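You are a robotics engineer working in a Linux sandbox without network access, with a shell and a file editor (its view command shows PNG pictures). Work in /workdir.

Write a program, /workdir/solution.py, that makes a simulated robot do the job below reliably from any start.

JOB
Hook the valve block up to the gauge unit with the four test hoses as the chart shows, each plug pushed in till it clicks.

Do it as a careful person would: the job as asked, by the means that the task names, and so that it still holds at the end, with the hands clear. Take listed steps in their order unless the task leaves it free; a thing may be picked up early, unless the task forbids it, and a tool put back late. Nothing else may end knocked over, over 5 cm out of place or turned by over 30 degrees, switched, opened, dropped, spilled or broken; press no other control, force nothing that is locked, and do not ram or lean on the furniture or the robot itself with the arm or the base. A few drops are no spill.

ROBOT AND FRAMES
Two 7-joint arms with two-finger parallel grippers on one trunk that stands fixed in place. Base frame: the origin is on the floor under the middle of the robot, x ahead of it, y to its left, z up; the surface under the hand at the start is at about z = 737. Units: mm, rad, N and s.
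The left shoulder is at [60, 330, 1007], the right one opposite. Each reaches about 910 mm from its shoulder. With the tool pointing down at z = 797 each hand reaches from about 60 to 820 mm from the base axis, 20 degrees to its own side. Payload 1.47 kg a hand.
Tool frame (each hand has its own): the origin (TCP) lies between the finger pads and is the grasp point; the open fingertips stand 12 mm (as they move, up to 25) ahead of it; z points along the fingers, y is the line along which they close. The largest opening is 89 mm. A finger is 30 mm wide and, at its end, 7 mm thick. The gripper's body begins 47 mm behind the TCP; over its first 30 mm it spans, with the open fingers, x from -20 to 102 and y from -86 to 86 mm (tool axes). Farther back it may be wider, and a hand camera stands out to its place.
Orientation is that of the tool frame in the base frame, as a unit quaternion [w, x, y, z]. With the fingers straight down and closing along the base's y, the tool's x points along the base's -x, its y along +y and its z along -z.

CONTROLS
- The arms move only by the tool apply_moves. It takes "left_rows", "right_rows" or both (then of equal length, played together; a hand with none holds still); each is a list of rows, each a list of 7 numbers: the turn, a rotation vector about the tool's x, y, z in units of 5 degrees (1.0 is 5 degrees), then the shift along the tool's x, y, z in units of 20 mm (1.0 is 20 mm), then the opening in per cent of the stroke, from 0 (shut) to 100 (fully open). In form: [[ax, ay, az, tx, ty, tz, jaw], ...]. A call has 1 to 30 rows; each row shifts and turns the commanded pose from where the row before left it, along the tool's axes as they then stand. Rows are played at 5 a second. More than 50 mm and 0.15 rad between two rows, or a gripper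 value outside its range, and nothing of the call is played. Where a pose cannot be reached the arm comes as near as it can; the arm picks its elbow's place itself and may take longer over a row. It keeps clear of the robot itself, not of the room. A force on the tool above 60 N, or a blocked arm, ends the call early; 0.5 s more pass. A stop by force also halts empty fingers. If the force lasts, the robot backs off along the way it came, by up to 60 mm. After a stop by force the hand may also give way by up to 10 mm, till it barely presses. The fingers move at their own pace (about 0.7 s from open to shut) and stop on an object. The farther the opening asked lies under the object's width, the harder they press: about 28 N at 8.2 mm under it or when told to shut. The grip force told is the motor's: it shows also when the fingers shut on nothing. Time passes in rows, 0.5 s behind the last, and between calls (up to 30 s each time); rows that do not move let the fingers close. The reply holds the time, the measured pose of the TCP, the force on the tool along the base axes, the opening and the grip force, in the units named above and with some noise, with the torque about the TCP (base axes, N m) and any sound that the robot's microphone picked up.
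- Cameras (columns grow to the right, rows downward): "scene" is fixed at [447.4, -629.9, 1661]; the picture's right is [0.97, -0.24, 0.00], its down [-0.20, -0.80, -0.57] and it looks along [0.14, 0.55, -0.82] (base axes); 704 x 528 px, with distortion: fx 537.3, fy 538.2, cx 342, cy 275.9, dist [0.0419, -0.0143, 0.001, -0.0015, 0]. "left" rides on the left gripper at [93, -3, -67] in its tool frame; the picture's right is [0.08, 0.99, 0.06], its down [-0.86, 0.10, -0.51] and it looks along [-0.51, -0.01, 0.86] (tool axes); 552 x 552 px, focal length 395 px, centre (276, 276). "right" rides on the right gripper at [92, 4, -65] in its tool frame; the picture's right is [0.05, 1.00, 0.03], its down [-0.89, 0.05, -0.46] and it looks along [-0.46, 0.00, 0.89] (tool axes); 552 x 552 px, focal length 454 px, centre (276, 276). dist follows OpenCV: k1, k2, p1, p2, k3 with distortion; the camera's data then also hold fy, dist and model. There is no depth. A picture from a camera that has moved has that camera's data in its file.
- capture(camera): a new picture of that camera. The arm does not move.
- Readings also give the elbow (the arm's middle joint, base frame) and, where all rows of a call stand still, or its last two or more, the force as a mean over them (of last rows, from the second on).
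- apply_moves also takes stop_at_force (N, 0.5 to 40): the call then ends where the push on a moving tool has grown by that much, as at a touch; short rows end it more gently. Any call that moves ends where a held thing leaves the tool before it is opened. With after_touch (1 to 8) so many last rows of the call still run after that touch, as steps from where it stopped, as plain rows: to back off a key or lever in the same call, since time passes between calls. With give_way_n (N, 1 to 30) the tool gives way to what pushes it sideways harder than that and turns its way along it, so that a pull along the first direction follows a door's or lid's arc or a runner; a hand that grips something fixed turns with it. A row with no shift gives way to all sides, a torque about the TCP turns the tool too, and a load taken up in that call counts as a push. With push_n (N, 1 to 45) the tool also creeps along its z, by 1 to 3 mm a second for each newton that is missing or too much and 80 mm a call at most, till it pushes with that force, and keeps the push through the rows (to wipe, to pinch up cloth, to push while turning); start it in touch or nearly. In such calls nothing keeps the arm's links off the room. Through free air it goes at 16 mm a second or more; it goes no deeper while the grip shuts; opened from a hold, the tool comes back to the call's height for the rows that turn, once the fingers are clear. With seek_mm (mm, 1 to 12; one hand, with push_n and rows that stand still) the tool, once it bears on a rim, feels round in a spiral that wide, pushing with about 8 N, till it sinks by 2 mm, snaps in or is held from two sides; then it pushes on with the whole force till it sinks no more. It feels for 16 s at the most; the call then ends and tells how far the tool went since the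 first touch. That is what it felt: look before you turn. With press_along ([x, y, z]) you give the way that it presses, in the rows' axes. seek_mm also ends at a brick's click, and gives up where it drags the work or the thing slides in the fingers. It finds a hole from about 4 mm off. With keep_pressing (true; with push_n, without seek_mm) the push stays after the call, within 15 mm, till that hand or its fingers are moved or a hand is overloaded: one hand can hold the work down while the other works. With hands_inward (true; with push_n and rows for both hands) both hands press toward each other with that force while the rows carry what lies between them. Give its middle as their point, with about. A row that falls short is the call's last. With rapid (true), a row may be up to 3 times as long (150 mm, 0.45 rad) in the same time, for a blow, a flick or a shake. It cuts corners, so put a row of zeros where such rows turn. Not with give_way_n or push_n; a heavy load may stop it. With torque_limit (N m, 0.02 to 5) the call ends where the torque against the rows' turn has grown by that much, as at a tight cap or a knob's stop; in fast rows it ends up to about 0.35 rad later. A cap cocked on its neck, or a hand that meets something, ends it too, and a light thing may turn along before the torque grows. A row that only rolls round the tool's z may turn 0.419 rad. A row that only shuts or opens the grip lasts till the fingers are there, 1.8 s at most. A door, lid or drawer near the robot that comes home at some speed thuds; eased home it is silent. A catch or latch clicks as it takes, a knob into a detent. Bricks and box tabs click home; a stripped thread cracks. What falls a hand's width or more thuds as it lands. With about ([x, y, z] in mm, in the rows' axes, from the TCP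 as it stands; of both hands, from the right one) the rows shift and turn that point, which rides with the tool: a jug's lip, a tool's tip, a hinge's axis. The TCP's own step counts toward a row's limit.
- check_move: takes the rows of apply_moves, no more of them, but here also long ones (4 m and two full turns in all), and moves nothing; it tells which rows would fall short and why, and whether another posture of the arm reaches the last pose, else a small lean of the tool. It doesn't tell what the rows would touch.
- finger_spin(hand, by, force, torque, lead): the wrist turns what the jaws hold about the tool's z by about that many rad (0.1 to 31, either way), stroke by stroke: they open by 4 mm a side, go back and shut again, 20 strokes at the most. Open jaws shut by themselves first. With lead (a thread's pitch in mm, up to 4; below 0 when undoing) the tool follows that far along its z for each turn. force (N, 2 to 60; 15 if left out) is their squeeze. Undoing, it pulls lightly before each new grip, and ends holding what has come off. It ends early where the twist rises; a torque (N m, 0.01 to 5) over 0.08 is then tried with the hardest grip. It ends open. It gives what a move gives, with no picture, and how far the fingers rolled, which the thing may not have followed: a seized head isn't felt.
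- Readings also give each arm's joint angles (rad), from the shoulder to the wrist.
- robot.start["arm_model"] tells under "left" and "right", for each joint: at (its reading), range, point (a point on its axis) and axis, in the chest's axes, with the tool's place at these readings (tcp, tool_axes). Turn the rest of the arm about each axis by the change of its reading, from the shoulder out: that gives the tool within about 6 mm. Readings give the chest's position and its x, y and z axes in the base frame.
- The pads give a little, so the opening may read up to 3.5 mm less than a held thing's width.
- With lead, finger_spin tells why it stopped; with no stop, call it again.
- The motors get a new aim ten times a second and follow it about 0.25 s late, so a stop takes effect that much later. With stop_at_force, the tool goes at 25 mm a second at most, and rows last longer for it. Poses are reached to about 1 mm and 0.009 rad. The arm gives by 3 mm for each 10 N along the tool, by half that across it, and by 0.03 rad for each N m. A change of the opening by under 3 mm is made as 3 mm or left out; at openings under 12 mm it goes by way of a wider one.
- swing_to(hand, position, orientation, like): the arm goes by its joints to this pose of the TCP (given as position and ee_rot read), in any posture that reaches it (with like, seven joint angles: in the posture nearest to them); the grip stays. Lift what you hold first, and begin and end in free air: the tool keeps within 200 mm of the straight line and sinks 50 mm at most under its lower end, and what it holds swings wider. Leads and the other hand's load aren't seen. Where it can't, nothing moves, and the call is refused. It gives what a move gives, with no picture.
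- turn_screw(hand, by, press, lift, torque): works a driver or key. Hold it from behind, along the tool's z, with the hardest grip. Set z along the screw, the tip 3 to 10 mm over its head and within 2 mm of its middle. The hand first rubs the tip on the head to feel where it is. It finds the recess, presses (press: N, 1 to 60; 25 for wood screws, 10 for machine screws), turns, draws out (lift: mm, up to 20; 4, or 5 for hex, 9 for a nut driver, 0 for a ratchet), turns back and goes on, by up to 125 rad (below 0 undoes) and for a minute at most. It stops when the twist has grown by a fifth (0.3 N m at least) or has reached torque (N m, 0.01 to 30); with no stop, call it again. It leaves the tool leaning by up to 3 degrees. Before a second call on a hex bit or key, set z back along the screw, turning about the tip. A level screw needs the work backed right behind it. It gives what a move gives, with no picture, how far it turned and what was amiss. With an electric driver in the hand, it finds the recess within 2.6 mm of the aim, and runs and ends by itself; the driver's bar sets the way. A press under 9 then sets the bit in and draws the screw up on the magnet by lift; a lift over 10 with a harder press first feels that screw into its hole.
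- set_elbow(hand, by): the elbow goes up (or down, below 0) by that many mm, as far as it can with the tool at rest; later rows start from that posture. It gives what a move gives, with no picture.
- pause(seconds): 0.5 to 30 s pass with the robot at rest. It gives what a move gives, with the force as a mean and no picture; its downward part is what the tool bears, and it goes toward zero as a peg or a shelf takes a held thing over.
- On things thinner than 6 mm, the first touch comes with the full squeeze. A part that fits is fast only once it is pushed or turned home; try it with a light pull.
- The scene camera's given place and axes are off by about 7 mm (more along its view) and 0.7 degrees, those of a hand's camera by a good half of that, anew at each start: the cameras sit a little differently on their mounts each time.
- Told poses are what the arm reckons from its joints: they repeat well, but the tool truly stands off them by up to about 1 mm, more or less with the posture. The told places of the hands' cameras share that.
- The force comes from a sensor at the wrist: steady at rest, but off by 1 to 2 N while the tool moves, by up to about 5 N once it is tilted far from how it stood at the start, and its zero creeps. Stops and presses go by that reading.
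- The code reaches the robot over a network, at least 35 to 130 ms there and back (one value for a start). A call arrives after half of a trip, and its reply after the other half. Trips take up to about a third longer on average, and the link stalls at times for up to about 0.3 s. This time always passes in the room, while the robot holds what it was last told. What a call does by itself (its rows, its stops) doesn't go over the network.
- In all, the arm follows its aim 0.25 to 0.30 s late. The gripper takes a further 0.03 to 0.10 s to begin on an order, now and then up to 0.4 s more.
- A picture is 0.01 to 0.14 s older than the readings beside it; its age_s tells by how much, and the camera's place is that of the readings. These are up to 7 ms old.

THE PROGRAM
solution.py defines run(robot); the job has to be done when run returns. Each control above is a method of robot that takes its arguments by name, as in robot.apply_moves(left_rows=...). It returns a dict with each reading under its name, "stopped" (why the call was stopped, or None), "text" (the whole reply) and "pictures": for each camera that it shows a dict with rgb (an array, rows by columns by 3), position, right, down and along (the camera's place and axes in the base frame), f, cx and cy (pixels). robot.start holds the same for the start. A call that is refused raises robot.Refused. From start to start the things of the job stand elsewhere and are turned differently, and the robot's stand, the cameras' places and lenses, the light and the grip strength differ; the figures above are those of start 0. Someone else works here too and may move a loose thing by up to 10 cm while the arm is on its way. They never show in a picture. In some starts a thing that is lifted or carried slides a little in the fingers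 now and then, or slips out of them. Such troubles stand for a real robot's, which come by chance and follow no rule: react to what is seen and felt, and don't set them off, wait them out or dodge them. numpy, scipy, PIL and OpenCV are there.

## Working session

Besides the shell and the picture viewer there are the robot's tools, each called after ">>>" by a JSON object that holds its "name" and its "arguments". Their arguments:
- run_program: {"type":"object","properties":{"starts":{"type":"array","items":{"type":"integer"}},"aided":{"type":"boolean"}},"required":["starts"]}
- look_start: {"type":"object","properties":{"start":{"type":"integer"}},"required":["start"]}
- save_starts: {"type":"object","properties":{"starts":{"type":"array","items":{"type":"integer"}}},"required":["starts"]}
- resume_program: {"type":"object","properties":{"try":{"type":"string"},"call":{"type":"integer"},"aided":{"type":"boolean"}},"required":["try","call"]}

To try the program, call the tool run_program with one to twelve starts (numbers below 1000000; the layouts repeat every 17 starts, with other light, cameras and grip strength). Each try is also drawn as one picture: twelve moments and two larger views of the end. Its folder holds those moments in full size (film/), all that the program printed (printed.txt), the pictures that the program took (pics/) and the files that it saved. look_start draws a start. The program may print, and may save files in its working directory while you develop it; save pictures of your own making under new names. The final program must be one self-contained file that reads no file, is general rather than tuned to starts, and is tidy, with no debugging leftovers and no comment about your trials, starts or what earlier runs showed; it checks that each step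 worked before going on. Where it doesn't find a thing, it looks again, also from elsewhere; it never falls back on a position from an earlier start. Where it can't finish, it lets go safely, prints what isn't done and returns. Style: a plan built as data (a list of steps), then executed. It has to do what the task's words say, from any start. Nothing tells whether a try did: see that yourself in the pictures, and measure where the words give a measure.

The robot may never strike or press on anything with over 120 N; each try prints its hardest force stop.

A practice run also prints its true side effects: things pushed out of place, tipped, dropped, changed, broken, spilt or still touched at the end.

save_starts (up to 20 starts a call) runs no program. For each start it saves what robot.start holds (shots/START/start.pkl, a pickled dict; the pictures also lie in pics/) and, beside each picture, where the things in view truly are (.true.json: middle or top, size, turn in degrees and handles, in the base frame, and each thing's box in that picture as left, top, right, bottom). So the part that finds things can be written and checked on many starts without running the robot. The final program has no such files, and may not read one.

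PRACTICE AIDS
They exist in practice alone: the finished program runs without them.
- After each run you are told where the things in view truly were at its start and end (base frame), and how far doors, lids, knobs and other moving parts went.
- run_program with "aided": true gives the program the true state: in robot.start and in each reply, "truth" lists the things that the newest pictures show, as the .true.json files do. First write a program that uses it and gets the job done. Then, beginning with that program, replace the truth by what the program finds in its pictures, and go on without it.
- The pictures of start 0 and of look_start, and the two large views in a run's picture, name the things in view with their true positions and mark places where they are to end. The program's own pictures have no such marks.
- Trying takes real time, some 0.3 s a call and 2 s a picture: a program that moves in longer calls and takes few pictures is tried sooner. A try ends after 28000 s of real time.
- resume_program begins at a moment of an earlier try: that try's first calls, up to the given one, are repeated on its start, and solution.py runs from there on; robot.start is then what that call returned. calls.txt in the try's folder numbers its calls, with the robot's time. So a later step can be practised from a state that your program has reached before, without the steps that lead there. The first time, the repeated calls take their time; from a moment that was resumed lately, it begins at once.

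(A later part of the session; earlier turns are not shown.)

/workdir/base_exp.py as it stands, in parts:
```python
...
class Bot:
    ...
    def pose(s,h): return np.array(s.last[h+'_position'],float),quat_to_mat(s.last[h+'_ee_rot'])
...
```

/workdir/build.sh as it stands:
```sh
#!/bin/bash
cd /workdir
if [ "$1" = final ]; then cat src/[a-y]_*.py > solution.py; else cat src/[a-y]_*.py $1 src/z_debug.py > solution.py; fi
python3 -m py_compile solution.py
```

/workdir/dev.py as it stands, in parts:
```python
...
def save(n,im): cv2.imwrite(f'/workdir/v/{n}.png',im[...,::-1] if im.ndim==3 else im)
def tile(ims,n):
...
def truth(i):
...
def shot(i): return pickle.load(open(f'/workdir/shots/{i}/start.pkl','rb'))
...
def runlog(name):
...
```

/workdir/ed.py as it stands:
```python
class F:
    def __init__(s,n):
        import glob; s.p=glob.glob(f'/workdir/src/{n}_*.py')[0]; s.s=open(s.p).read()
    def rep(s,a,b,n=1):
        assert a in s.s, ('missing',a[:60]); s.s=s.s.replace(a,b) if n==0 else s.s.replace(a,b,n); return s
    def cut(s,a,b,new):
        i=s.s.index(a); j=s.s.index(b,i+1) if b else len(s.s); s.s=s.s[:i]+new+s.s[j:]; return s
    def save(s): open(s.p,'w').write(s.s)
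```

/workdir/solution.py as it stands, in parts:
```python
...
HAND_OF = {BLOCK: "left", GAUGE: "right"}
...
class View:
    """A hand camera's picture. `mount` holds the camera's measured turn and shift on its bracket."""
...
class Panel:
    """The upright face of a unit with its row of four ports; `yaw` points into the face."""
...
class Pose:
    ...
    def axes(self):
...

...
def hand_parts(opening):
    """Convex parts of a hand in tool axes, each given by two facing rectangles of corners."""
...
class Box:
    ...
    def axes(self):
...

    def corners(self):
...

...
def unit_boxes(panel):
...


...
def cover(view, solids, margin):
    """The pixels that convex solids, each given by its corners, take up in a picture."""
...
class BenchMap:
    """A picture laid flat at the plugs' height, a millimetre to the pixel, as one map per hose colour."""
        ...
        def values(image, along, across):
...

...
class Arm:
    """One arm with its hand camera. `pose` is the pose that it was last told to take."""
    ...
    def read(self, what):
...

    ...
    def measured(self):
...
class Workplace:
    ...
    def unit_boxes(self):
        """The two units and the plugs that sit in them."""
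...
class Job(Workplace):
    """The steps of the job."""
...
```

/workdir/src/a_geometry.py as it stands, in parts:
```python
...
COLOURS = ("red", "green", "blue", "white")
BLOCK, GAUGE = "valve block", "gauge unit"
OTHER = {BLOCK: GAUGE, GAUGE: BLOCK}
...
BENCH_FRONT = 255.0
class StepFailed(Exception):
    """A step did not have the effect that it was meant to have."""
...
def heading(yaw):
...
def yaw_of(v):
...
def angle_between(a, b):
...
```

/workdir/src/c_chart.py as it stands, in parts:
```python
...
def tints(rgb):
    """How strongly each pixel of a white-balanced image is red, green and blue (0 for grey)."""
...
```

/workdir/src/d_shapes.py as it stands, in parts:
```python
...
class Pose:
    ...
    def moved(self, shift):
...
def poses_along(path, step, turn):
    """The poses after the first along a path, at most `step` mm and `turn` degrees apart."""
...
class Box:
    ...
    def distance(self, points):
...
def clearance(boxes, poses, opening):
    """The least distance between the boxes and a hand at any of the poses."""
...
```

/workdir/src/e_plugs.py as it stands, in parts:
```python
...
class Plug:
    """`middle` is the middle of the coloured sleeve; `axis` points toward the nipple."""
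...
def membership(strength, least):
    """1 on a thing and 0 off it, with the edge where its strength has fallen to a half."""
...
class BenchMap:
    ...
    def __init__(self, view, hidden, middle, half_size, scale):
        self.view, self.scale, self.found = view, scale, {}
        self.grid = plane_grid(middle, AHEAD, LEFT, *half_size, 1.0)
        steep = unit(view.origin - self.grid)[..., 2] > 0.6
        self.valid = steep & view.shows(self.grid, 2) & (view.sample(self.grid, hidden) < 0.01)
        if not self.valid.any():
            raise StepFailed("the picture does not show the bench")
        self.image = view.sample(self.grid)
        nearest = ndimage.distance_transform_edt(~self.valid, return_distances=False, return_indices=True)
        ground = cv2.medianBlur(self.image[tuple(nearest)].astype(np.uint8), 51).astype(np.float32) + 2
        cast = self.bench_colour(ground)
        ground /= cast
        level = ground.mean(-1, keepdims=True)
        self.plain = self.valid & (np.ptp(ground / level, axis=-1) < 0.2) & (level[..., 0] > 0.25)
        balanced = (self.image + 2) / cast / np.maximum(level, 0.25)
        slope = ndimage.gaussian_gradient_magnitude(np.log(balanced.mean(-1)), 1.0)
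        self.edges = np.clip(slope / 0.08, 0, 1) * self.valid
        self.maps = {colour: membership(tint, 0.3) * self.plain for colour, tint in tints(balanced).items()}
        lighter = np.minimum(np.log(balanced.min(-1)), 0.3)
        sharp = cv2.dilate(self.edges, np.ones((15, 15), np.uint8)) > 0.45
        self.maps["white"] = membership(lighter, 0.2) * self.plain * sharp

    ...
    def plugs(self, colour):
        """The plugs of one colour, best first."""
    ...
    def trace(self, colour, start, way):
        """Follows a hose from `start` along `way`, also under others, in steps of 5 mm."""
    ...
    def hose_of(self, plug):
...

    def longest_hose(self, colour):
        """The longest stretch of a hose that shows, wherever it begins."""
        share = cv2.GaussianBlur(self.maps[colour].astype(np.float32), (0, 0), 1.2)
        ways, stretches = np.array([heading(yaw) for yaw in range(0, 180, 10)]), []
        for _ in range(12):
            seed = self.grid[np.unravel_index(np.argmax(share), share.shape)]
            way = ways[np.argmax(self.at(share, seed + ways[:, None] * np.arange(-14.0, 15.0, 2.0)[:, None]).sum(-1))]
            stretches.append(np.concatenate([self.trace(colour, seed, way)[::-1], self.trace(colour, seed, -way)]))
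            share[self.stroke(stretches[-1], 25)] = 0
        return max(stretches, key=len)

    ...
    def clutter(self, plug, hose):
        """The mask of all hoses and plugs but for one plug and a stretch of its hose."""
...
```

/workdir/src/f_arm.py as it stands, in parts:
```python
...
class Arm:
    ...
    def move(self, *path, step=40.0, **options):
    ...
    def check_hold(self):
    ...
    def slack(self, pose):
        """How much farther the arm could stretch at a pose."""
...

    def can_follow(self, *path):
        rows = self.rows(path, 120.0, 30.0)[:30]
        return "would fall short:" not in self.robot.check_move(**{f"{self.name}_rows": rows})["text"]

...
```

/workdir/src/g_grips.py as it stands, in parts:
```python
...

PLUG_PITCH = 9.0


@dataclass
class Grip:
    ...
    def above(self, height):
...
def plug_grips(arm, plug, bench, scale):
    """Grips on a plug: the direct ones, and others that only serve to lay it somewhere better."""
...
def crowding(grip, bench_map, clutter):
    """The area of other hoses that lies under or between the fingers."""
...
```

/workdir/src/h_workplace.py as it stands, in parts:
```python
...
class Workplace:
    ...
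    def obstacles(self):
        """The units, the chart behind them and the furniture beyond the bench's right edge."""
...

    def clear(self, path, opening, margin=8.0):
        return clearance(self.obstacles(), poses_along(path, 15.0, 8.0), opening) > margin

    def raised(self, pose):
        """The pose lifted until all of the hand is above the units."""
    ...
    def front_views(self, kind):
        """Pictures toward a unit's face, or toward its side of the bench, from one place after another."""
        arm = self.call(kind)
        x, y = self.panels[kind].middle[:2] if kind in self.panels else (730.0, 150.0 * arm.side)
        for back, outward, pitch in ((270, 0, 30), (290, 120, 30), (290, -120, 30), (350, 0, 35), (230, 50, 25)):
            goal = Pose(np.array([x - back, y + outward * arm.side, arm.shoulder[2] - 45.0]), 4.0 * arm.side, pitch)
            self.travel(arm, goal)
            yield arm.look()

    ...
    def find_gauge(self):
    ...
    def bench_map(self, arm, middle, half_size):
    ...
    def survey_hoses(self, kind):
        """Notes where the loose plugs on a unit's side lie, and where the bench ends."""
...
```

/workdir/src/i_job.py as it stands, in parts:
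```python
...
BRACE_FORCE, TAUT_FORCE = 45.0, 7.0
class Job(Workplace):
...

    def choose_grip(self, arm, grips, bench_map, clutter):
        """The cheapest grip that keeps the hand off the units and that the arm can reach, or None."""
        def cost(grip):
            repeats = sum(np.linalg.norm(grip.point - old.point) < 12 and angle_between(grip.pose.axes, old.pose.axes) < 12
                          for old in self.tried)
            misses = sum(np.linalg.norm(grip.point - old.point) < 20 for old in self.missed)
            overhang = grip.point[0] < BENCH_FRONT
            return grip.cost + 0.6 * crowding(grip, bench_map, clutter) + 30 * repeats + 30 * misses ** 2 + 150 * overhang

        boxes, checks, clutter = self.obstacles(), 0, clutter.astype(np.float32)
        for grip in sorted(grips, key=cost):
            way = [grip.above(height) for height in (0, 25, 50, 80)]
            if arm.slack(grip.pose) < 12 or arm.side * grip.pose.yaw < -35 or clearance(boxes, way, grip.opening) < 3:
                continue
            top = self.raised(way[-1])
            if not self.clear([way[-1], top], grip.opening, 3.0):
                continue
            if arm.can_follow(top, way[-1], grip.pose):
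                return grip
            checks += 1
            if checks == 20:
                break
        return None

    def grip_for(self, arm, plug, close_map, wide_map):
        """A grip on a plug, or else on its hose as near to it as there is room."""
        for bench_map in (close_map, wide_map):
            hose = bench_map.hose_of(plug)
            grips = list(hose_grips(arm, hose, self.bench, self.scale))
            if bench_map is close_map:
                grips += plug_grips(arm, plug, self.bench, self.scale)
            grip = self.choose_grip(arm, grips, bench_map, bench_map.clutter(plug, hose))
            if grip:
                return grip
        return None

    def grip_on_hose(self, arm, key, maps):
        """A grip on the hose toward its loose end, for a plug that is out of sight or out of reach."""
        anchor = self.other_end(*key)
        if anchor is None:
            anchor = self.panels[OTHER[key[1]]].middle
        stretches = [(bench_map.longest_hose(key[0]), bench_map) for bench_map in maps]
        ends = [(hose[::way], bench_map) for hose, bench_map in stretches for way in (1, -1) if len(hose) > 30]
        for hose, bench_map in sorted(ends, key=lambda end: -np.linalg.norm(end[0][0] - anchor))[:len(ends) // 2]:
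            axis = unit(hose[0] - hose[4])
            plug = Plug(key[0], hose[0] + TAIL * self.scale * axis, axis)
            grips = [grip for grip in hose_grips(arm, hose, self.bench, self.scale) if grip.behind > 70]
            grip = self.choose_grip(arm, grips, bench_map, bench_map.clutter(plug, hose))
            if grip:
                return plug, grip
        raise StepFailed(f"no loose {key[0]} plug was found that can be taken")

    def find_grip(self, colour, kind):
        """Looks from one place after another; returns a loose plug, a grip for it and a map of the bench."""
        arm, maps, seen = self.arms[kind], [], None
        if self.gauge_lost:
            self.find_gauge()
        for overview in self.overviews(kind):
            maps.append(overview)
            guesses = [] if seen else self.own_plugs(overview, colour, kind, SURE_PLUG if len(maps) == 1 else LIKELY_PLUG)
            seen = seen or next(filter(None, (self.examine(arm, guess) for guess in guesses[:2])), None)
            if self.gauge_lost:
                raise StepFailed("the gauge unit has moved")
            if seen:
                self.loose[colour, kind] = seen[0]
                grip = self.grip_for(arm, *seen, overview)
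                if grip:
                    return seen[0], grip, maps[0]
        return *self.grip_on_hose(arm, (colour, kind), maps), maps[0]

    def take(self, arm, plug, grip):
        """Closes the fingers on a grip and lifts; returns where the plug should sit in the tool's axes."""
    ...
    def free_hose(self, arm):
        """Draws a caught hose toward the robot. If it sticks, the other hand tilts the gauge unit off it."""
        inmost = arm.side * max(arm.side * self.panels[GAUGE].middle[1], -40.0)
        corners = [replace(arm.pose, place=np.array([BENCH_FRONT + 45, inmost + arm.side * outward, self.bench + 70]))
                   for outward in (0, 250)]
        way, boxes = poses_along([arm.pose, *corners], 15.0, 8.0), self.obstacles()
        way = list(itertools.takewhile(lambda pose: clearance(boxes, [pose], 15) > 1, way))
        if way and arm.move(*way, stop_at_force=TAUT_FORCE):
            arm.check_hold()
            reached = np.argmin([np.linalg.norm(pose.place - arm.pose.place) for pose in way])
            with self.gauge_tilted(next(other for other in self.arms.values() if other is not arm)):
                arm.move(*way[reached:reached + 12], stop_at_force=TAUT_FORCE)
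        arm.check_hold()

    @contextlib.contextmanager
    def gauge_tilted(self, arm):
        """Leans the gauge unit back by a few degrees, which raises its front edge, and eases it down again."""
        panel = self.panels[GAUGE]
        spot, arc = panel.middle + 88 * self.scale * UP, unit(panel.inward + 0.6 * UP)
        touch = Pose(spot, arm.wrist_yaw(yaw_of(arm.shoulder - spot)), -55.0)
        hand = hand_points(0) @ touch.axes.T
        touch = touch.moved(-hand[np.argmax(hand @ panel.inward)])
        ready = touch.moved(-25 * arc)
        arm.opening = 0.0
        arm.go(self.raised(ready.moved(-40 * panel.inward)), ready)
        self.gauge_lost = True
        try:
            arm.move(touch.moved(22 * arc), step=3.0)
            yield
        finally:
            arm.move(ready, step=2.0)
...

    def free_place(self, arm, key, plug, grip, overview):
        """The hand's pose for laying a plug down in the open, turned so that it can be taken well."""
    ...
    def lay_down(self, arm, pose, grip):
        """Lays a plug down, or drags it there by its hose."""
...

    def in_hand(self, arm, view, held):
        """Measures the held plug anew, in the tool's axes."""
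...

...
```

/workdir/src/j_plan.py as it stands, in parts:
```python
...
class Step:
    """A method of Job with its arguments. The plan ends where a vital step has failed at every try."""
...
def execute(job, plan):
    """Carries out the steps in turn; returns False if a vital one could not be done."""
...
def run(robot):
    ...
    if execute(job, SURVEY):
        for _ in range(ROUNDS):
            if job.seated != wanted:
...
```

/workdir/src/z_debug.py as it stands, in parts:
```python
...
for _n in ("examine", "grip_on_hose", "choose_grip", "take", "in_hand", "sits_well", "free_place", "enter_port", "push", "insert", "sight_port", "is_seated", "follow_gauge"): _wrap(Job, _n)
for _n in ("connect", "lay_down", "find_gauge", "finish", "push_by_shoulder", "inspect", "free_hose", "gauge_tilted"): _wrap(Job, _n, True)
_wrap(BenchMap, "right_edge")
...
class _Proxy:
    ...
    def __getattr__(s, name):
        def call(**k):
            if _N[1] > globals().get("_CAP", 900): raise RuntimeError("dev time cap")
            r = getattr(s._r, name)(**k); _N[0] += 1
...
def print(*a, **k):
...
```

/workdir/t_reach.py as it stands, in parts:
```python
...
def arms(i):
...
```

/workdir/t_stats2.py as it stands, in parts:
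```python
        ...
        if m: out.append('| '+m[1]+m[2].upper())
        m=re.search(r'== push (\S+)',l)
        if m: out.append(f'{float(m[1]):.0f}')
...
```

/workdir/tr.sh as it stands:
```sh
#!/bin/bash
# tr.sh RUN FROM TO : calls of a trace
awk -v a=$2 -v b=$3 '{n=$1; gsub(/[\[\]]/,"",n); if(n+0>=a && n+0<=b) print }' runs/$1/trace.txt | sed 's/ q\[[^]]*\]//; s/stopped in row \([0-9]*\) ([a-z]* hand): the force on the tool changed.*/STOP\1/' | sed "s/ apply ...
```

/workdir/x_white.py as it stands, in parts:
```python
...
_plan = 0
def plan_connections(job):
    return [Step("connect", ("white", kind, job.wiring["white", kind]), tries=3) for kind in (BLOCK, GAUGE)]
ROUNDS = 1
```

View /workdir/v/a.png

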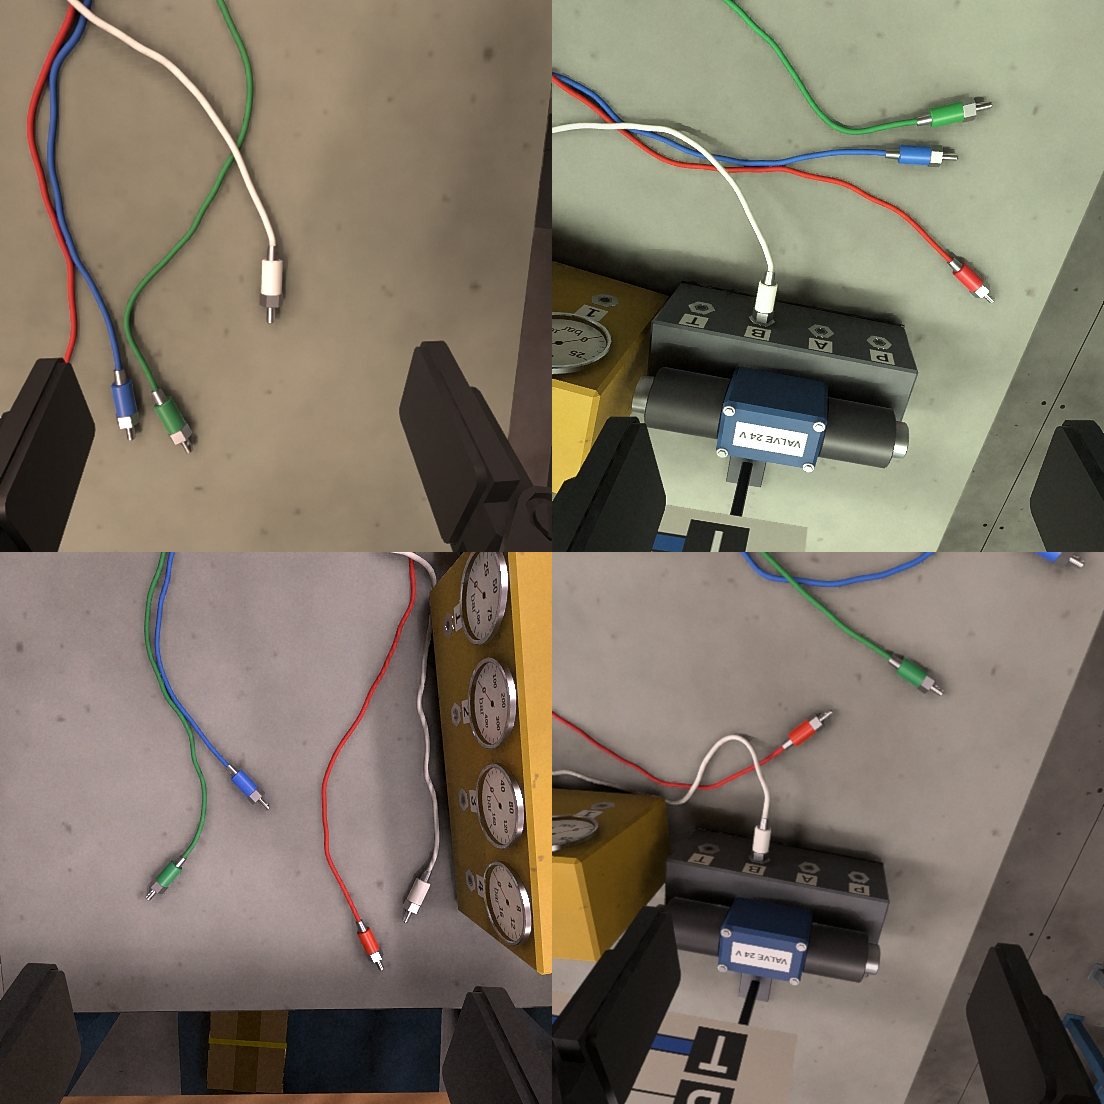

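```bash
cd /workdir && ./tr.sh 025_start0 89 92 | cut -c1-90; ./tr.sh 025_start0 102 104 | cut -c1-90;  ./tr.sh 025_start0 117 119 | cut -c1-90; ./build.sh final; cat > t_off.py <<'E'
import solution as S, dev, numpy as np, cv2
from dev import *
class R: pass
def job_of(D):
    j=S.Job.__new__(S.Job); j.panels={k:S.Panel(**v) for k,v in D['panels'].items()}; j.edge=D['edge']; j.entered=set(); j.seated=set(); j.loose={}; j.tried=[]; j.missed=[]; j.gauge_lost=False
    r=R(); r.start=shot(0); j.arms={k:S.Arm(r,S.HAND_OF[k]) for k in (S.BLOCK,S.GAUGE)}
    for a in j.arms.values(): a.can_follow=lambda *p: True
    return j
def view_of(j,e):
    arm=j.arms[S.BLOCK if e['hand']=='left' else S.GAUGE]; arm.reading=e['reading']; now=arm.measured()
    v=S.View(e['pic'],e['mount']); v.fingers=S.cover(v,now.place+S.hand_parts(float(arm.read('width')))[:-2]@now.axes.T,6); return v
def map_of(j,e,middle,half):
    v=view_of(j,e); hidden=v.fingers|S.cover(v,[b.corners() for b in j.unit_boxes()],1)
    return S.BenchMap(v,hidden,np.array([*middle[:2],j.bench+S.PLUG_RADIUS*j.scale]),(half,half),j.scale)
E
python3 -c "
from t_off import *
D=runlog('025_start14'); j=job_of(D); m=map_of(j,D['by'][87],(442,75),198)
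save('a',tile([m.image.astype(np.uint8)]+[(m.maps[c]*255).astype(np.uint8) for c in ('red','white')],3))
"; grep -n -A12 'def tints' src/*.py
```

```text
  89 t144 r n28 [696.2 -380.6 789.4] F[0.4 -0.2 -0.1] w42.9 e1020 the right forearm leant 
  90 t146 r n11 [700.0 -382.8 785.8] F[0.3 0.5 -0.2] w42.9 e1021 the right forearm leant o
  91 t147 r n3 [700.1 -382.5 786.0] F[0.1 -0.2 0.1] w42.9 e1021 hardest press of base trun
  92 t149 r n5 [699.6 -382.1 866.6] F[0.3 -0.2 0.1] w42.9 e1058 hardest press of base trun
[92] !! take StepFailed('the fingers did not close on it')
[92] !! connect StepFailed('the fingers did not close on it')
  102 t175 r n11 [690.9 -396.7 768.7] F[0.1 -0.6 -0.2] w42.3 e1042 hardest press of base t
  103 t177 r n3 [692.0 -396.8 773.9] F[-0.3 -0.3 5.9] w0.0 e1044 hardest press of base tru
  104 t180 r n3 [691.9 -396.8 774.0] F[0.3 -0.1 0.2] w42.0 e1044 hardest press of base tru
  117 t210 r n11 [702.4 -391.1 765.2] F[0.2 -0.1 0.6] w42.3 e1077 hardest press of base tr
  118 t212 r n3 [702.3 -390.7 774.3] F[-4.2 -1.1 13.2] w12.8 e1080 hardest press of base t
  119 t213 r n2 [701.5 -391.4 784.0] F[0.3 -0.3 -0.3] w0.0 e1087 hardest press of base tru
[119] !! take StepFailed('it slipped out of the fingers')
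[119] !! connect StepFailed('it slipped out of the fingers')
src/c_chart.py:3:def tints(rgb):
src/c_chart.py-4-    """How strongly each pixel of a white-balanced image is red, green and blue (0 for grey)."""
src/c_chart.py-5-    red, green, blue = np.moveaxis(rgb, -1, 0)
src/c_chart.py-6-    level = rgb.max(-1) + 0.12
src/c_chart.py-7-    return {"red": (red - np.maximum(green, blue) - 1.5 * np.abs(green - blue)) / level,
src/c_chart.py-8-            "green": 1.5 * (green - np.maximum(red, blue)) / level,
src/c_chart.py-9-            "blue": (blue - np.maximum(0.6 * red + 0.4 * green, 2.0 * green - blue)) / level}
src/c_chart.py-10-
src/c_chart.py-11-
src/c_chart.py-12-def chart_bars(tint):
src/c_chart.py-13-    """The left and right ends of the long, thin, nearly level stripes of a tint."""
src/c_chart.py-14-    count, labels, stats, _ = cv2.connectedComponentsWithStats((tint > 0.25).astype(np.uint8))
src/c_chart.py-15-    bars = []
```

View /workdir/v/a.png

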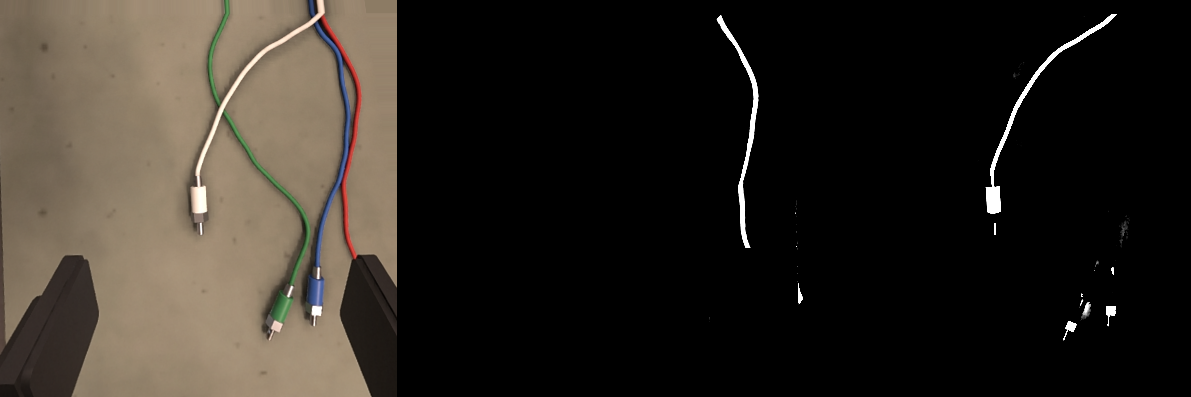

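```bash
cd /workdir && awk '$1>=81 && $1<=91' runs/025_start0/trace.txt | cut -c1-260; grep -l "leant" runs/*/trace.txt; python3 -c "
from t_off import *
D=runlog('025_start14'); j=job_of(D); m=map_of(j,D['by'][87],(442,75),198)
p=m.plugs('white')[0]; arm=j.arms[S.BLOCK]; h=m.hose_of(p); c=m.clutter(p,h).astype(np.float32)
print(p, j.edge)
for g in list(S.plug_grips(arm,p,j.bench,j.scale))[:3]: print(g.cost,S.crowding(g,m,c),arm.slack(g.pose),S.clearance(j.obstacles(),[g.pose],g.opening))
for col in S.COLOURS: print(col,[(q.middle,round(q.score,2)) for q in m.plugs(col)])
"
```

```text
  81 t124 apply l n3 [617.7, 21.4, 871.1] F[-0.2, -0.5, -0.1] w28.4 e1228 q[ 0.6  0.6 -0.1  1.6 -0.1  0.8 -2.5]
  82 t126 apply l n3 [616.7, 21.8, 953.1] F[-0.1, -0.8, -0.6] w28.4 e1243 q[ 0.6  0.5 -0.1  1.5 -0.1  1.  -2.5]
  83 t129 apply l n12 [419.2, 330.8, 1115.1] F[0.4, -0.3, -0.8] w88.7 e1295 q[ 0.4 -0.4 -0.3  2.  -0.1  1.5 -1.4]
  84 t131 apply r n5 [548.9, -323.7, 1109.0] F[0.0, -0.3, 0.0] w88.7 e1295 q[ 0.6  0.1 -0.8  1.6  0.4  1.6 -1.8]
  85 pic right
  86 t135 apply r n7 [699.0, -416.9, 955.2] F[0.5, -0.4, 0.1] w88.7 e1169 q[ 0.   0.9 -0.6  1.   0.8  1.7 -2.1]
  87 pic right
  88 check every row is in reach
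  89 t144 apply r n28 [696.2, -380.6, 789.4] F[0.4, -0.2, -0.1] w42.9 e1020 q[-1.2  1.5  1.4  1.8 -1.6  0.9 -3. ] the right forearm leant on something, up to 15 N
  90 t146 apply r n11 [700.0, -382.8, 785.8] F[0.3, 0.5, -0.2] w42.9 e1021 q[-1.2  1.5  1.4  1.8 -1.6  0.9 -3. ] the right forearm leant on something, up to 68 N hardest press of base, trunk or arm so far: 68 N stopped in row 8 (right hand): the arm was blocke
  91 t147 apply r n3 [700.1, -382.5, 786.0] F[0.1, -0.2, 0.1] w42.9 e1021 q[-1.2  1.5  1.4  1.8 -1.6  0.9 -3. ] hardest press of base, trunk or arm so far: 68 N
runs/014_start7/trace.txt
runs/025_start0/trace.txt
Plug(colour='white', middle=array([443.  ,  74.5 , 739.82]), axis=array([0., 1., 0.]), score=0.9796298742294312) (array([ 533.91, -454.02,  740.02]), np.float64(-2.0))
0.0 177.0 236.19603462389773 203.64322805897731
8.0 177.0 236.1742025924034 205.68155510730128
45.0 182.0 263.43325744826956 205.74367297537856
red []
green [(array([525.  , 182.5 , 739.82]), 0.89)]
blue [(array([558.5 , 166.5 , 739.82]), 0.72)]
white [(array([443.  ,  74.5 , 739.82]), 0.98)]
```

```bash
cd /workdir && cat > t_fk.py <<'E'
from dev import *
st=shot(0)
def fk(hand,q):
    M=st['arm_model'][hand]; P=np.array(M['point'],float); A=np.array(M['axis'],float); pts=np.vstack([P,M['tcp']]); T=np.array(M['tool_axes'],float)
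    for i in range(7):
        r=Rot.from_rotvec(A[i]*(q[i]-M['at'][i])); pts[i+1:]=pts[i]+r.apply(pts[i+1:]-pts[i]); A[i+1:]=r.apply(A[i+1:]) if i<6 else A[i+1:]; T=r.apply(T)
    return pts+st['chest position']
E
python3 -c "
from t_fk import *
print(st['arm_model']['right']['range'])
for q in ([0,.9,-.6,1,.8,1.7,-2.1],[-1.2,1.5,1.4,1.8,-1.6,.9,-3]): print(fk('right',q).round(0)[[0,3,4,5,6,7]].tolist())
import re,glob
for f in sorted(glob.glob('runs/020_*/trace.txt')):
    best=[]
    for l in open(f):
        m=re.match(r'\s+(\d+) t\d+ \w+ r .* q\[([^\]]*)\]',l)
        if m:
            p=fk('right',np.array(m[2].split(),float)); best.append((p[3,2],m[1],p[3].round(0),p[7].round(0)))
    print(f[9:16],min(best,key=lambda b:b[0])[1:], min(best,key=lambda b:b[2][1])[1:])
"; python3 -c "
from t_off import *
D=runlog('025_start14'); j=job_of(D); m=map_of(j,D['by'][87],(442,75),198)
p=m.plugs('white')[0]; c=m.clutter(p,m.hose_of(p))
save('a',tile([(m.maps[c]*255).astype(np.uint8) for c in ('green','blue')]+[c.astype(np.uint8)*255],3))"
```

```text
[[-3.05433, 3.05433], [-2.02458, 2.05949], [-3.05433, 3.05433], [-0.05236, 3.15905], [-3.05433, 3.05433], [-1.65806, 3.10669], [-3.05433, 3.05433]]
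[[60.0, -330.0, 1007.0], [316.0, -360.0, 1155.0], [639.0, -499.0, 1152.0], [639.0, -499.0, 1152.0], [691.0, -488.0, 1041.0], [672.0, -423.0, 907.0]]
[[60.0, -330.0, 1007.0], [214.0, -584.0, 1019.0], [538.0, -461.0, 959.0], [538.0, -461.0, 959.0], [632.0, -399.0, 909.0], [694.0, -366.0, 777.0]]
start0/ ('324', array([ 203.,  -96., 1123.]), array([ 588., -179.,  758.])) ('294', array([ 231., -503., 1178.]), array([ 630., -305.,  867.]))
start1/ ('214', array([ 294., -372., 1186.]), array([ 634., -133.,  802.])) ('1', array([  83., -539., 1218.]), array([ 394., -267., 1090.]))
start10 ('244', array([ 243., -148., 1155.]), array([632., -71., 757.])) ('34', array([   4., -455., 1272.]), array([ 416., -318., 1053.]))
start12 ('260', array([ 291., -416., 1174.]), array([ 717., -427.,  983.])) ('36', array([  17., -460., 1272.]), array([ 420., -339., 1116.]))
start14 ('194', array([ 322., -378., 1139.]), array([ 638., -115.,  762.])) ('1', array([  85., -517., 1238.]), array([ 398., -248., 1116.]))
start16 ('321', array([ 321., -356., 1148.]), array([ 688., -393.,  727.])) ('1', array([  37., -458., 1275.]), array([ 352., -204., 1138.]))
start3/ ('343', array([ 289., -437., 1164.]), array([ 691., -264.,  804.])) ('1', array([ 106., -493., 1252.]), array([ 411., -190., 1061.]))
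start5/ ('229', array([ 220., -100., 1108.]), array([605.,   8., 772.])) ('222', array([  18., -486., 1257.]), array([ 381., -214., 1086.]))
start8/ ('200', array([ 260., -189., 1177.]), array([ 658., -112.,  761.])) ('1', array([  34., -427., 1287.]), array([ 369., -156., 1172.]))
```

View /workdir/v/a.png

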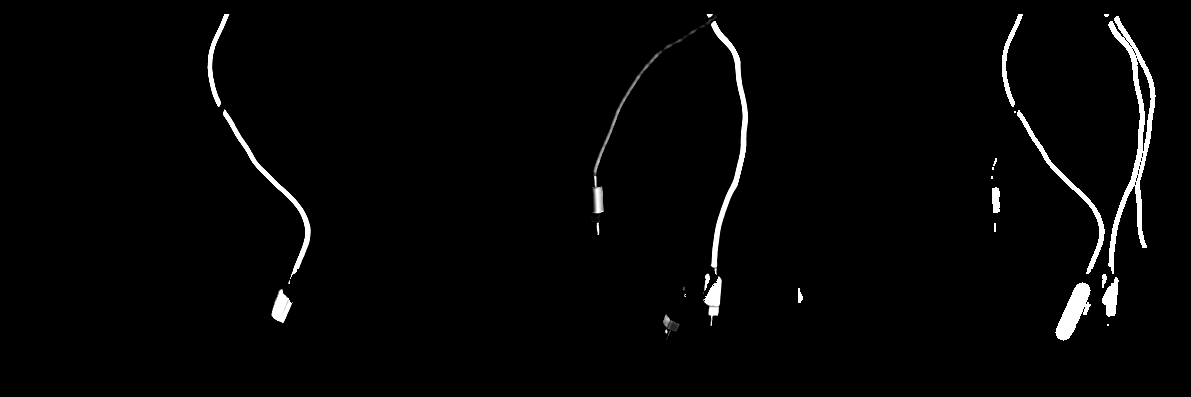

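```bash
cd /workdir
python3 -c "
from t_fk import *
import re,glob,collections
def fk2(hand,q):
    M=st['arm_model'][hand]; A=np.array(M['axis'],float); R=Rot.identity()
    for i in range(7): R=R*Rot.from_rotvec(A[i]*(q[i]-M['at'][i]))
    return R.as_euler('ZXY',degrees=True)
for hand,side in (('right',-1),('left',1)):
  B=collections.defaultdict(list)
  for f in sorted(glob.glob('runs/02[0-5]_*/trace.txt')):
    for l in open(f):
        m=re.match(r'\s+(\d+) t\d+ \w+ '+hand[0]+r' .* q\[([^\]]*)\]',l)
        if m:
            q=np.array(m[2].split(),float); p=fk(hand,q); yaw=fk2(hand,q)[0]; b=np.degrees(np.arctan2(p[7,1]-p[0,1],p[7,0]-p[0,0]))
            tw=(side*(yaw-b)+60)%360-60
            if q[6]>1.5 and tw<0: tw+=360
            B[int(tw//8*8)].append((side*p[3,1],p[3,2],q[6],side*p[4,1],p[4,2]))
  for k in sorted(B):
    a=np.array(B[k])
    if k<24 or k>270: print(hand,k,len(a),'elbow out',a[:,0].max().round(),'z',a[:,1].min().round(),'q7',a[:,2].min(),a[:,2].max(),'wrist out',a[:,3].max().round(),a[:,4].min().round())
"
```

```text
right -32 17 elbow out 584.0 z 1019.0 q7 -3.1 -2.9 wrist out 479.0 944.0
right -24 12 elbow out 512.0 z 1158.0 q7 -3.1 -2.7 wrist out 503.0 925.0
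right -16 35 elbow out 488.0 z 1145.0 q7 -3.1 -2.7 wrist out 419.0 1020.0
right -8 126 elbow out 503.0 z 1145.0 q7 -3.1 -2.7 wrist out 407.0 983.0
right 0 267 elbow out 502.0 z 1169.0 q7 -3.1 -2.1 wrist out 397.0 964.0
right 8 294 elbow out 539.0 z 1174.0 q7 -3.1 -1.3 wrist out 370.0 966.0
right 16 185 elbow out 602.0 z 1087.0 q7 -3.0 -1.8 wrist out 316.0 971.0
right 272 2 elbow out 96.0 z 1123.0 q7 0.9 0.9 wrist out 163.0 1009.0
right 280 3 elbow out 75.0 z 1158.0 q7 1.0 1.0 wrist out 87.0 1022.0
right 288 12 elbow out 376.0 z 1150.0 q7 1.1 1.9 wrist out 355.0 1023.0
right 304 7 elbow out 395.0 z 1225.0 q7 2.1 2.1 wrist out 318.0 986.0
left -64 3 elbow out 218.0 z 1178.0 q7 1.0 1.2 wrist out 218.0 981.0
left -56 2 elbow out 156.0 z 1191.0 q7 1.0 1.4 wrist out 164.0 1008.0
left -48 7 elbow out 235.0 z 1191.0 q7 1.0 1.4 wrist out 182.0 983.0
left 0 12 elbow out 350.0 z 1202.0 q7 -2.7 -2.7 wrist out 242.0 1029.0
left 8 87 elbow out 622.0 z 1065.0 q7 -3.0 -2.4 wrist out 932.0 999.0
left 16 270 elbow out 626.0 z 1035.0 q7 -2.9 -2.2 wrist out 935.0 977.0
left 272 7 elbow out 326.0 z 1282.0 q7 0.8 1.0 wrist out 189.0 997.0
left 280 3 elbow out 264.0 z 1241.0 q7 1.1 1.3 wrist out 245.0 1155.0
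left 288 4 elbow out 243.0 z 1202.0 q7 0.9 1.4 wrist out 243.0 976.0
left 296 8 elbow out 264.0 z 1178.0 q7 1.1 1.5 wrist out 248.0 981.0
left 304 5 elbow out 213.0 z 1155.0 q7 1.7 1.9 wrist out 155.0 975.0
left 312 8 elbow out 266.0 z 1180.0 q7 1.7 1.9 wrist out 189.0 1023.0
left 320 7 elbow out 186.0 z 1180.0 q7 1.7 2.0 wrist out 137.0 996.0
```

```bash
cd /workdir && python3 -c "
from t_fk import *
import re,glob,collections
n=0
for f in sorted(glob.glob('runs/02[0-5]_*/trace.txt')):
    c=0
    for l in open(f):
        m=re.match(r'\s+(\d+) t\d+ \w+ ([lr]) .* q\[([^\]]*)\]',l)
        if m:
            hand='left' if m[2]=='l' else 'right'
            q=np.array(m[3].split(),float); p=fk(hand,q)
            if abs(p[4,1])>600 or (hand=='right' and p[3,1]<-545):
                c+=1
                if c<2: print(f[5:16],l.strip()[:150],p[3].round())
"
```

```text
020_start16 394 t581 apply l n28 [265.4, 1038.9, 789.0] F[0.2, -0.1, 0.3] w24.5 e1078 q[ 1.6 -1.2 -2.3  1.1 -1.5  1.2 -1.4] [ 107.  614. 1081.]
024_start0/ 90 t144 apply r n10 [440.5, -243.1, 964.1] F[0.2, -0.4, 0.0] w88.4 e1077 q[-1.4  1.4  2.2  2.6 -1.5  1.6 -1.8] [ 150. -602. 1087.]
025_start0/ 89 t144 apply r n28 [696.2, -380.6, 789.4] F[0.4, -0.2, -0.1] w42.9 e1020 q[-1.2  1.5  1.4  1.8 -1.6  0.9 -3. ] the right forearm leant on something,  [ 214. -584. 1019.]
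```

```bash
cd /workdir && cat > e8.py <<'E'
from ed import F
e = F('e')
e.rep('''        if not self.valid.any():''', '''        self.valid[[0, -1]] = self.valid[:, [0, -1]] = False
        if not self.valid.any():''')
e.rep('''        self.maps = {colour: membership(tint, 0.3) * self.plain for colour, tint in tints(balanced).items()}
''', '''        # Overexposed white takes on a tint when the picture's cast is taken out.
        not_white = np.clip((1.35 - balanced.min(-1)) / 0.25, 0, 1)
        self.maps = {colour: membership(tint, 0.3) * not_white * self.plain for colour, tint in tints(balanced).items()}
''')
e.rep('''    def longest_hose(self, colour):
        """The longest stretch of a hose that shows, wherever it begins."""
        share = cv2.GaussianBlur(self.maps[colour].astype(np.float32), (0, 0), 1.2)
''', '''    def longest_hose(self, colour, region):
        """The longest stretch of a hose that shows in a region of the map."""
        share = cv2.GaussianBlur(self.maps[colour].astype(np.float32), (0, 0), 1.2) * region
''')
e.save()
F('f').rep('''    def can_follow(''', '''    def twist(self, pose):
        """How far the hand is turned outward from the arm's line; well below zero the elbow has to swing down."""
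        return self.side * (pose.yaw - yaw_of(pose.place - self.shoulder))

    def can_follow(''').save()
F('h').rep('''    def clear(self, path''', '''    def on_bench(self, points):
        """Whether points lie well within the bench's edges."""
        right = self.edge[0][1] + 10 if self.edge else self.panels[GAUGE].middle[1] - 260
        return (points[..., 0] > BENCH_FRONT) & (right < points[..., 1]) & (points[..., 1] < self.panels[BLOCK].middle[1] + 205)

    def clear(self, path''').save()
f = F('i')
f.cut('    def choose_grip(', '    def grip_for(', '''    def has_room(self, arm, grip):
        """Whether the hand can come down to a grip without meeting anything."""
        if arm.slack(grip.pose) < 12 or arm.twist(grip.pose) < -16 or (grip.on_hose and not self.on_bench(grip.point)):
            return False
        way = [grip.above(height) for height in (0, 25, 50, 80)]
        return clearance(self.obstacles(), way, grip.opening) > 3 and self.clear([way[-1], self.raised(way[-1])], grip.opening, 3.0)

    def hemmed_in(self, colour, kind):
        """Whether a hose end was not seen, or lies where no plain grip on its plug has room."""
        arm, plug = self.arms[kind], self.loose.get((colour, kind))
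        grips = plug_grips(arm, plug, self.bench, self.scale) if plug else ()
        return not any(self.has_room(arm, grip) for grip in grips if grip.cost < PLAIN_GRIP)

    def choose_grip(self, arm, grips, bench_map, clutter):
        """The cheapest grip that has room and that the arm can reach, or None."""
        def cost(grip):
            repeats = sum(np.linalg.norm(grip.point - old.point) < 12 and angle_between(grip.pose.axes, old.pose.axes) < 12
                          for old in self.tried)
            misses = sum(np.linalg.norm(grip.point - old.point) < 20 for old in self.missed)
            overhang = grip.point[0] < BENCH_FRONT
            return grip.cost + 0.6 * crowding(grip, bench_map, clutter) + 30 * repeats + 30 * misses ** 2 + 150 * overhang

        clutter = clutter.astype(np.float32)
        for grip in itertools.islice((grip for grip in sorted(grips, key=cost) if self.has_room(arm, grip)), 20):
            if arm.can_follow(self.raised(grip.above(80)), grip.above(80), grip.pose):
                return grip
        return None

''')
f.rep('bench_map.longest_hose(key[0])', 'bench_map.longest_hose(key[0], self.on_bench(bench_map.grid))')
f.cut('        inmost = arm.side * max(', '    @contextlib.contextmanager\n    def gauge_tilted', '''        inmost = arm.side * max(arm.side * self.panels[GAUGE].middle[1], -100.0)
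        corners = [replace(arm.pose, place=np.array([BENCH_FRONT + ahead, inmost + arm.side * outward, self.bench + 70]))
                   for ahead, outward in ((-20, 0), (45, 250))]
        way, boxes = poses_along([arm.pose, *corners], 15.0, 8.0), self.obstacles()
        way = list(itertools.takewhile(lambda pose: clearance(boxes, [pose], 15) > 1, way))
        if way and arm.move(*way, stop_at_force=TAUT_FORCE):
            arm.check_hold()
            reached = np.argmin([np.linalg.norm(pose.place - arm.pose.place) for pose in way])
            with self.gauge_tilted(next(other for other in self.arms.values() if other is not arm)):
                arm.move(*way[reached:], stop_at_force=1.5 * TAUT_FORCE)
        arm.check_hold()

''')
f.rep('arm.move(touch.moved(22 * arc), step=3.0)', 'arm.move(touch.moved(30 * arc), step=3.0)')
f.rep('''    def in_hand(''', '''    def draw_out(self, colour):
        """Pulls a hose by its other end until the plug for the gauge unit lies in the open."""
        arm = self.arms[BLOCK]
        plug, grip, overview = self.find_grip(colour, BLOCK)
        self.take(arm, plug, grip)
        self.loose.pop((colour, GAUGE), None)
        self.free_hose(arm)
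        shift = (arm.pose.place - grip.pose.place) * [1, 1, 0]
        plug, grip = replace(plug, middle=plug.middle + shift), replace(grip, point=grip.point + shift)
        self.lay_down(arm, self.free_place(arm, (colour, BLOCK), plug, grip, overview), grip)
        for kind in (BLOCK, GAUGE):
            self.survey_hoses(kind)
        if self.hemmed_in(colour, GAUGE):
            raise StepFailed("its plug has not come into the open")

    def in_hand(''')
f.rep('''        if self.gauge_lost:
            self.find_gauge()
        for overview in''', '''        for overview in''')
f.save()
F('h').rep('''        arm = self.call(kind)
        for back, outward, pitch in ((160''', '''        if self.gauge_lost:
            self.find_gauge()
        arm = self.call(kind)
        for back, outward, pitch in ((160''').save()
F('g').rep('PLUG_PITCH = 9.0\n', 'PLUG_PITCH = 9.0\nPLAIN_GRIP = 80.0\n').save()
j = F('j')
j.rep('''def plan_connections(job):''', '''def plan_clearing(job):
    """The hoses to be drawn into the open while both of their ends are still loose."""
    return [Step("draw_out", (colour,), tries=3) for colour in COLOURS if job.hemmed_in(colour, GAUGE)]


def plan_connections(job):''')
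j.rep('''        for _ in range(ROUNDS):''', '''        execute(job, plan_clearing(job))
        for _ in range(ROUNDS):''')
j.save()
F('z').rep('"gauge_tilted"', '"gauge_tilted", "draw_out"').save()
E
python3 e8.py && ./build.sh final && cat > t_hem.py <<'E'
from t_off import *
import glob,os
for i in range(17):
    runs=[r for r in sorted(glob.glob(f'runs/*_start{i}')) if int(r[5:8])>=13 and os.path.exists(r+'/log.pkl')]
    if not runs: print(i,'no log'); continue
    D=pickle.load(open(runs[-1]+'/log.pkl','rb')); j=job_of(D); out=[]
    for c in S.COLOURS:
        ps=sorted([t for t in truth(i) if t['name']==c+' hose plug'],key=lambda t:t['centre'][1])
        if len(ps)<2: out.append(c+'?'); continue
        for t,kind in ((ps[0],S.GAUGE),(ps[-1],S.BLOCK)):
            arm=j.arms[kind]; ax=S.heading(t['yaw']); ax=ax if ax[1]*arm.side>0 else -ax
            p=S.Plug(c,np.array(t['centre'])-11*ax,ax)
            g=next((g for g in sorted(S.plug_grips(arm,p,j.bench,j.scale),key=lambda g:g.cost) if j.has_room(arm,g)),None)
            d=min(b.distance(p.middle) for b in j.obstacles())
            if g is None or g.cost>10: out.append(f"{c[0]}{kind[0].upper()} d{d:.0f} c{g.cost if g else -1:.0f}")
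    print(i,' | '.join(out))
E
python3 t_hem.py
```

```text
0 wG d37 c88 | wV d67 c45
1 wG d27 c-1
2 wV d3 c-1
3 bV d29 c49 | wG d63 c52 | wV d69 c45
4 
5 wG d70 c49 | wV d67 c45
6 rV d33 c64
7 rG d47 c64 | wG d39 c74
8 rV d25 c-1 | wG d54 c61
9 no log
10 rG d62 c65 | rV d30 c57 | wG d45 c70
11 wG d46 c49 | wV d20 c-1
12 wG d45 c70
13 no log
14 wG d49 c-1 | wV d69 c45
15 wG d53 c57 | wV d40 c91
16 bG d58 c50
```

```bash
cd /workdir && cat > e9.py <<'E'
from ed import F
f = F('i')
f.cut('    def draw_out(', '    def in_hand(', '''    def draw_out(self, colour, kind):
        """Pulls a hose by its other end until the plug for a unit lies in the open."""
        arm, other = self.arms[OTHER[kind]], (colour, OTHER[kind])
        if not self.hemmed_in(colour, kind):
            return
        plug, grip, overview = self.find_grip(*other)
        self.take(arm, plug, grip)
        self.loose.pop((colour, kind), None)
        self.free_hose(arm)
        shift = (arm.pose.place - grip.pose.place) * [1, 1, 0]
        plug, grip = replace(plug, middle=plug.middle + shift), replace(grip, point=grip.point + shift)
        self.lay_down(arm, self.free_place(arm, other, plug, grip, overview), grip)
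        self.survey_hoses(OTHER[kind])
        self.survey_hoses(kind)
        if self.hemmed_in(colour, kind):
            raise StepFailed("its plug has not come into the open")

''').save()
F('j').rep('''    return [Step("draw_out", (colour,), tries=3) for colour in COLOURS if job.hemmed_in(colour, GAUGE)]''',
'''    return [Step("draw_out", end, tries=3) for end in HOSE_ENDS if job.hemmed_in(*end)]''').rep('''    wanted = set(itertools.product(COLOURS, (BLOCK, GAUGE)))
''', '''    wanted = set(HOSE_ENDS)
''').rep('ROUNDS = 3\n', 'HOSE_ENDS = list(itertools.product(COLOURS, (GAUGE, BLOCK)))\nROUNDS = 3\n').save()
E
python3 e9.py && sed -i 's/"_CAP", 900/"_CAP", 1200/g' src/z_debug.py && sed -i "s/^        m=re.search(r'== push/        if '>> draw_out' in l: out.append('| DRAW')\n        if '!! draw_out' in l: out.append('!'+l[-30:-3])\n        if 'leant' in l: out.append('LEANT')\n&/" t_stats2.py && ./build.sh
```

```text
(no output)
```

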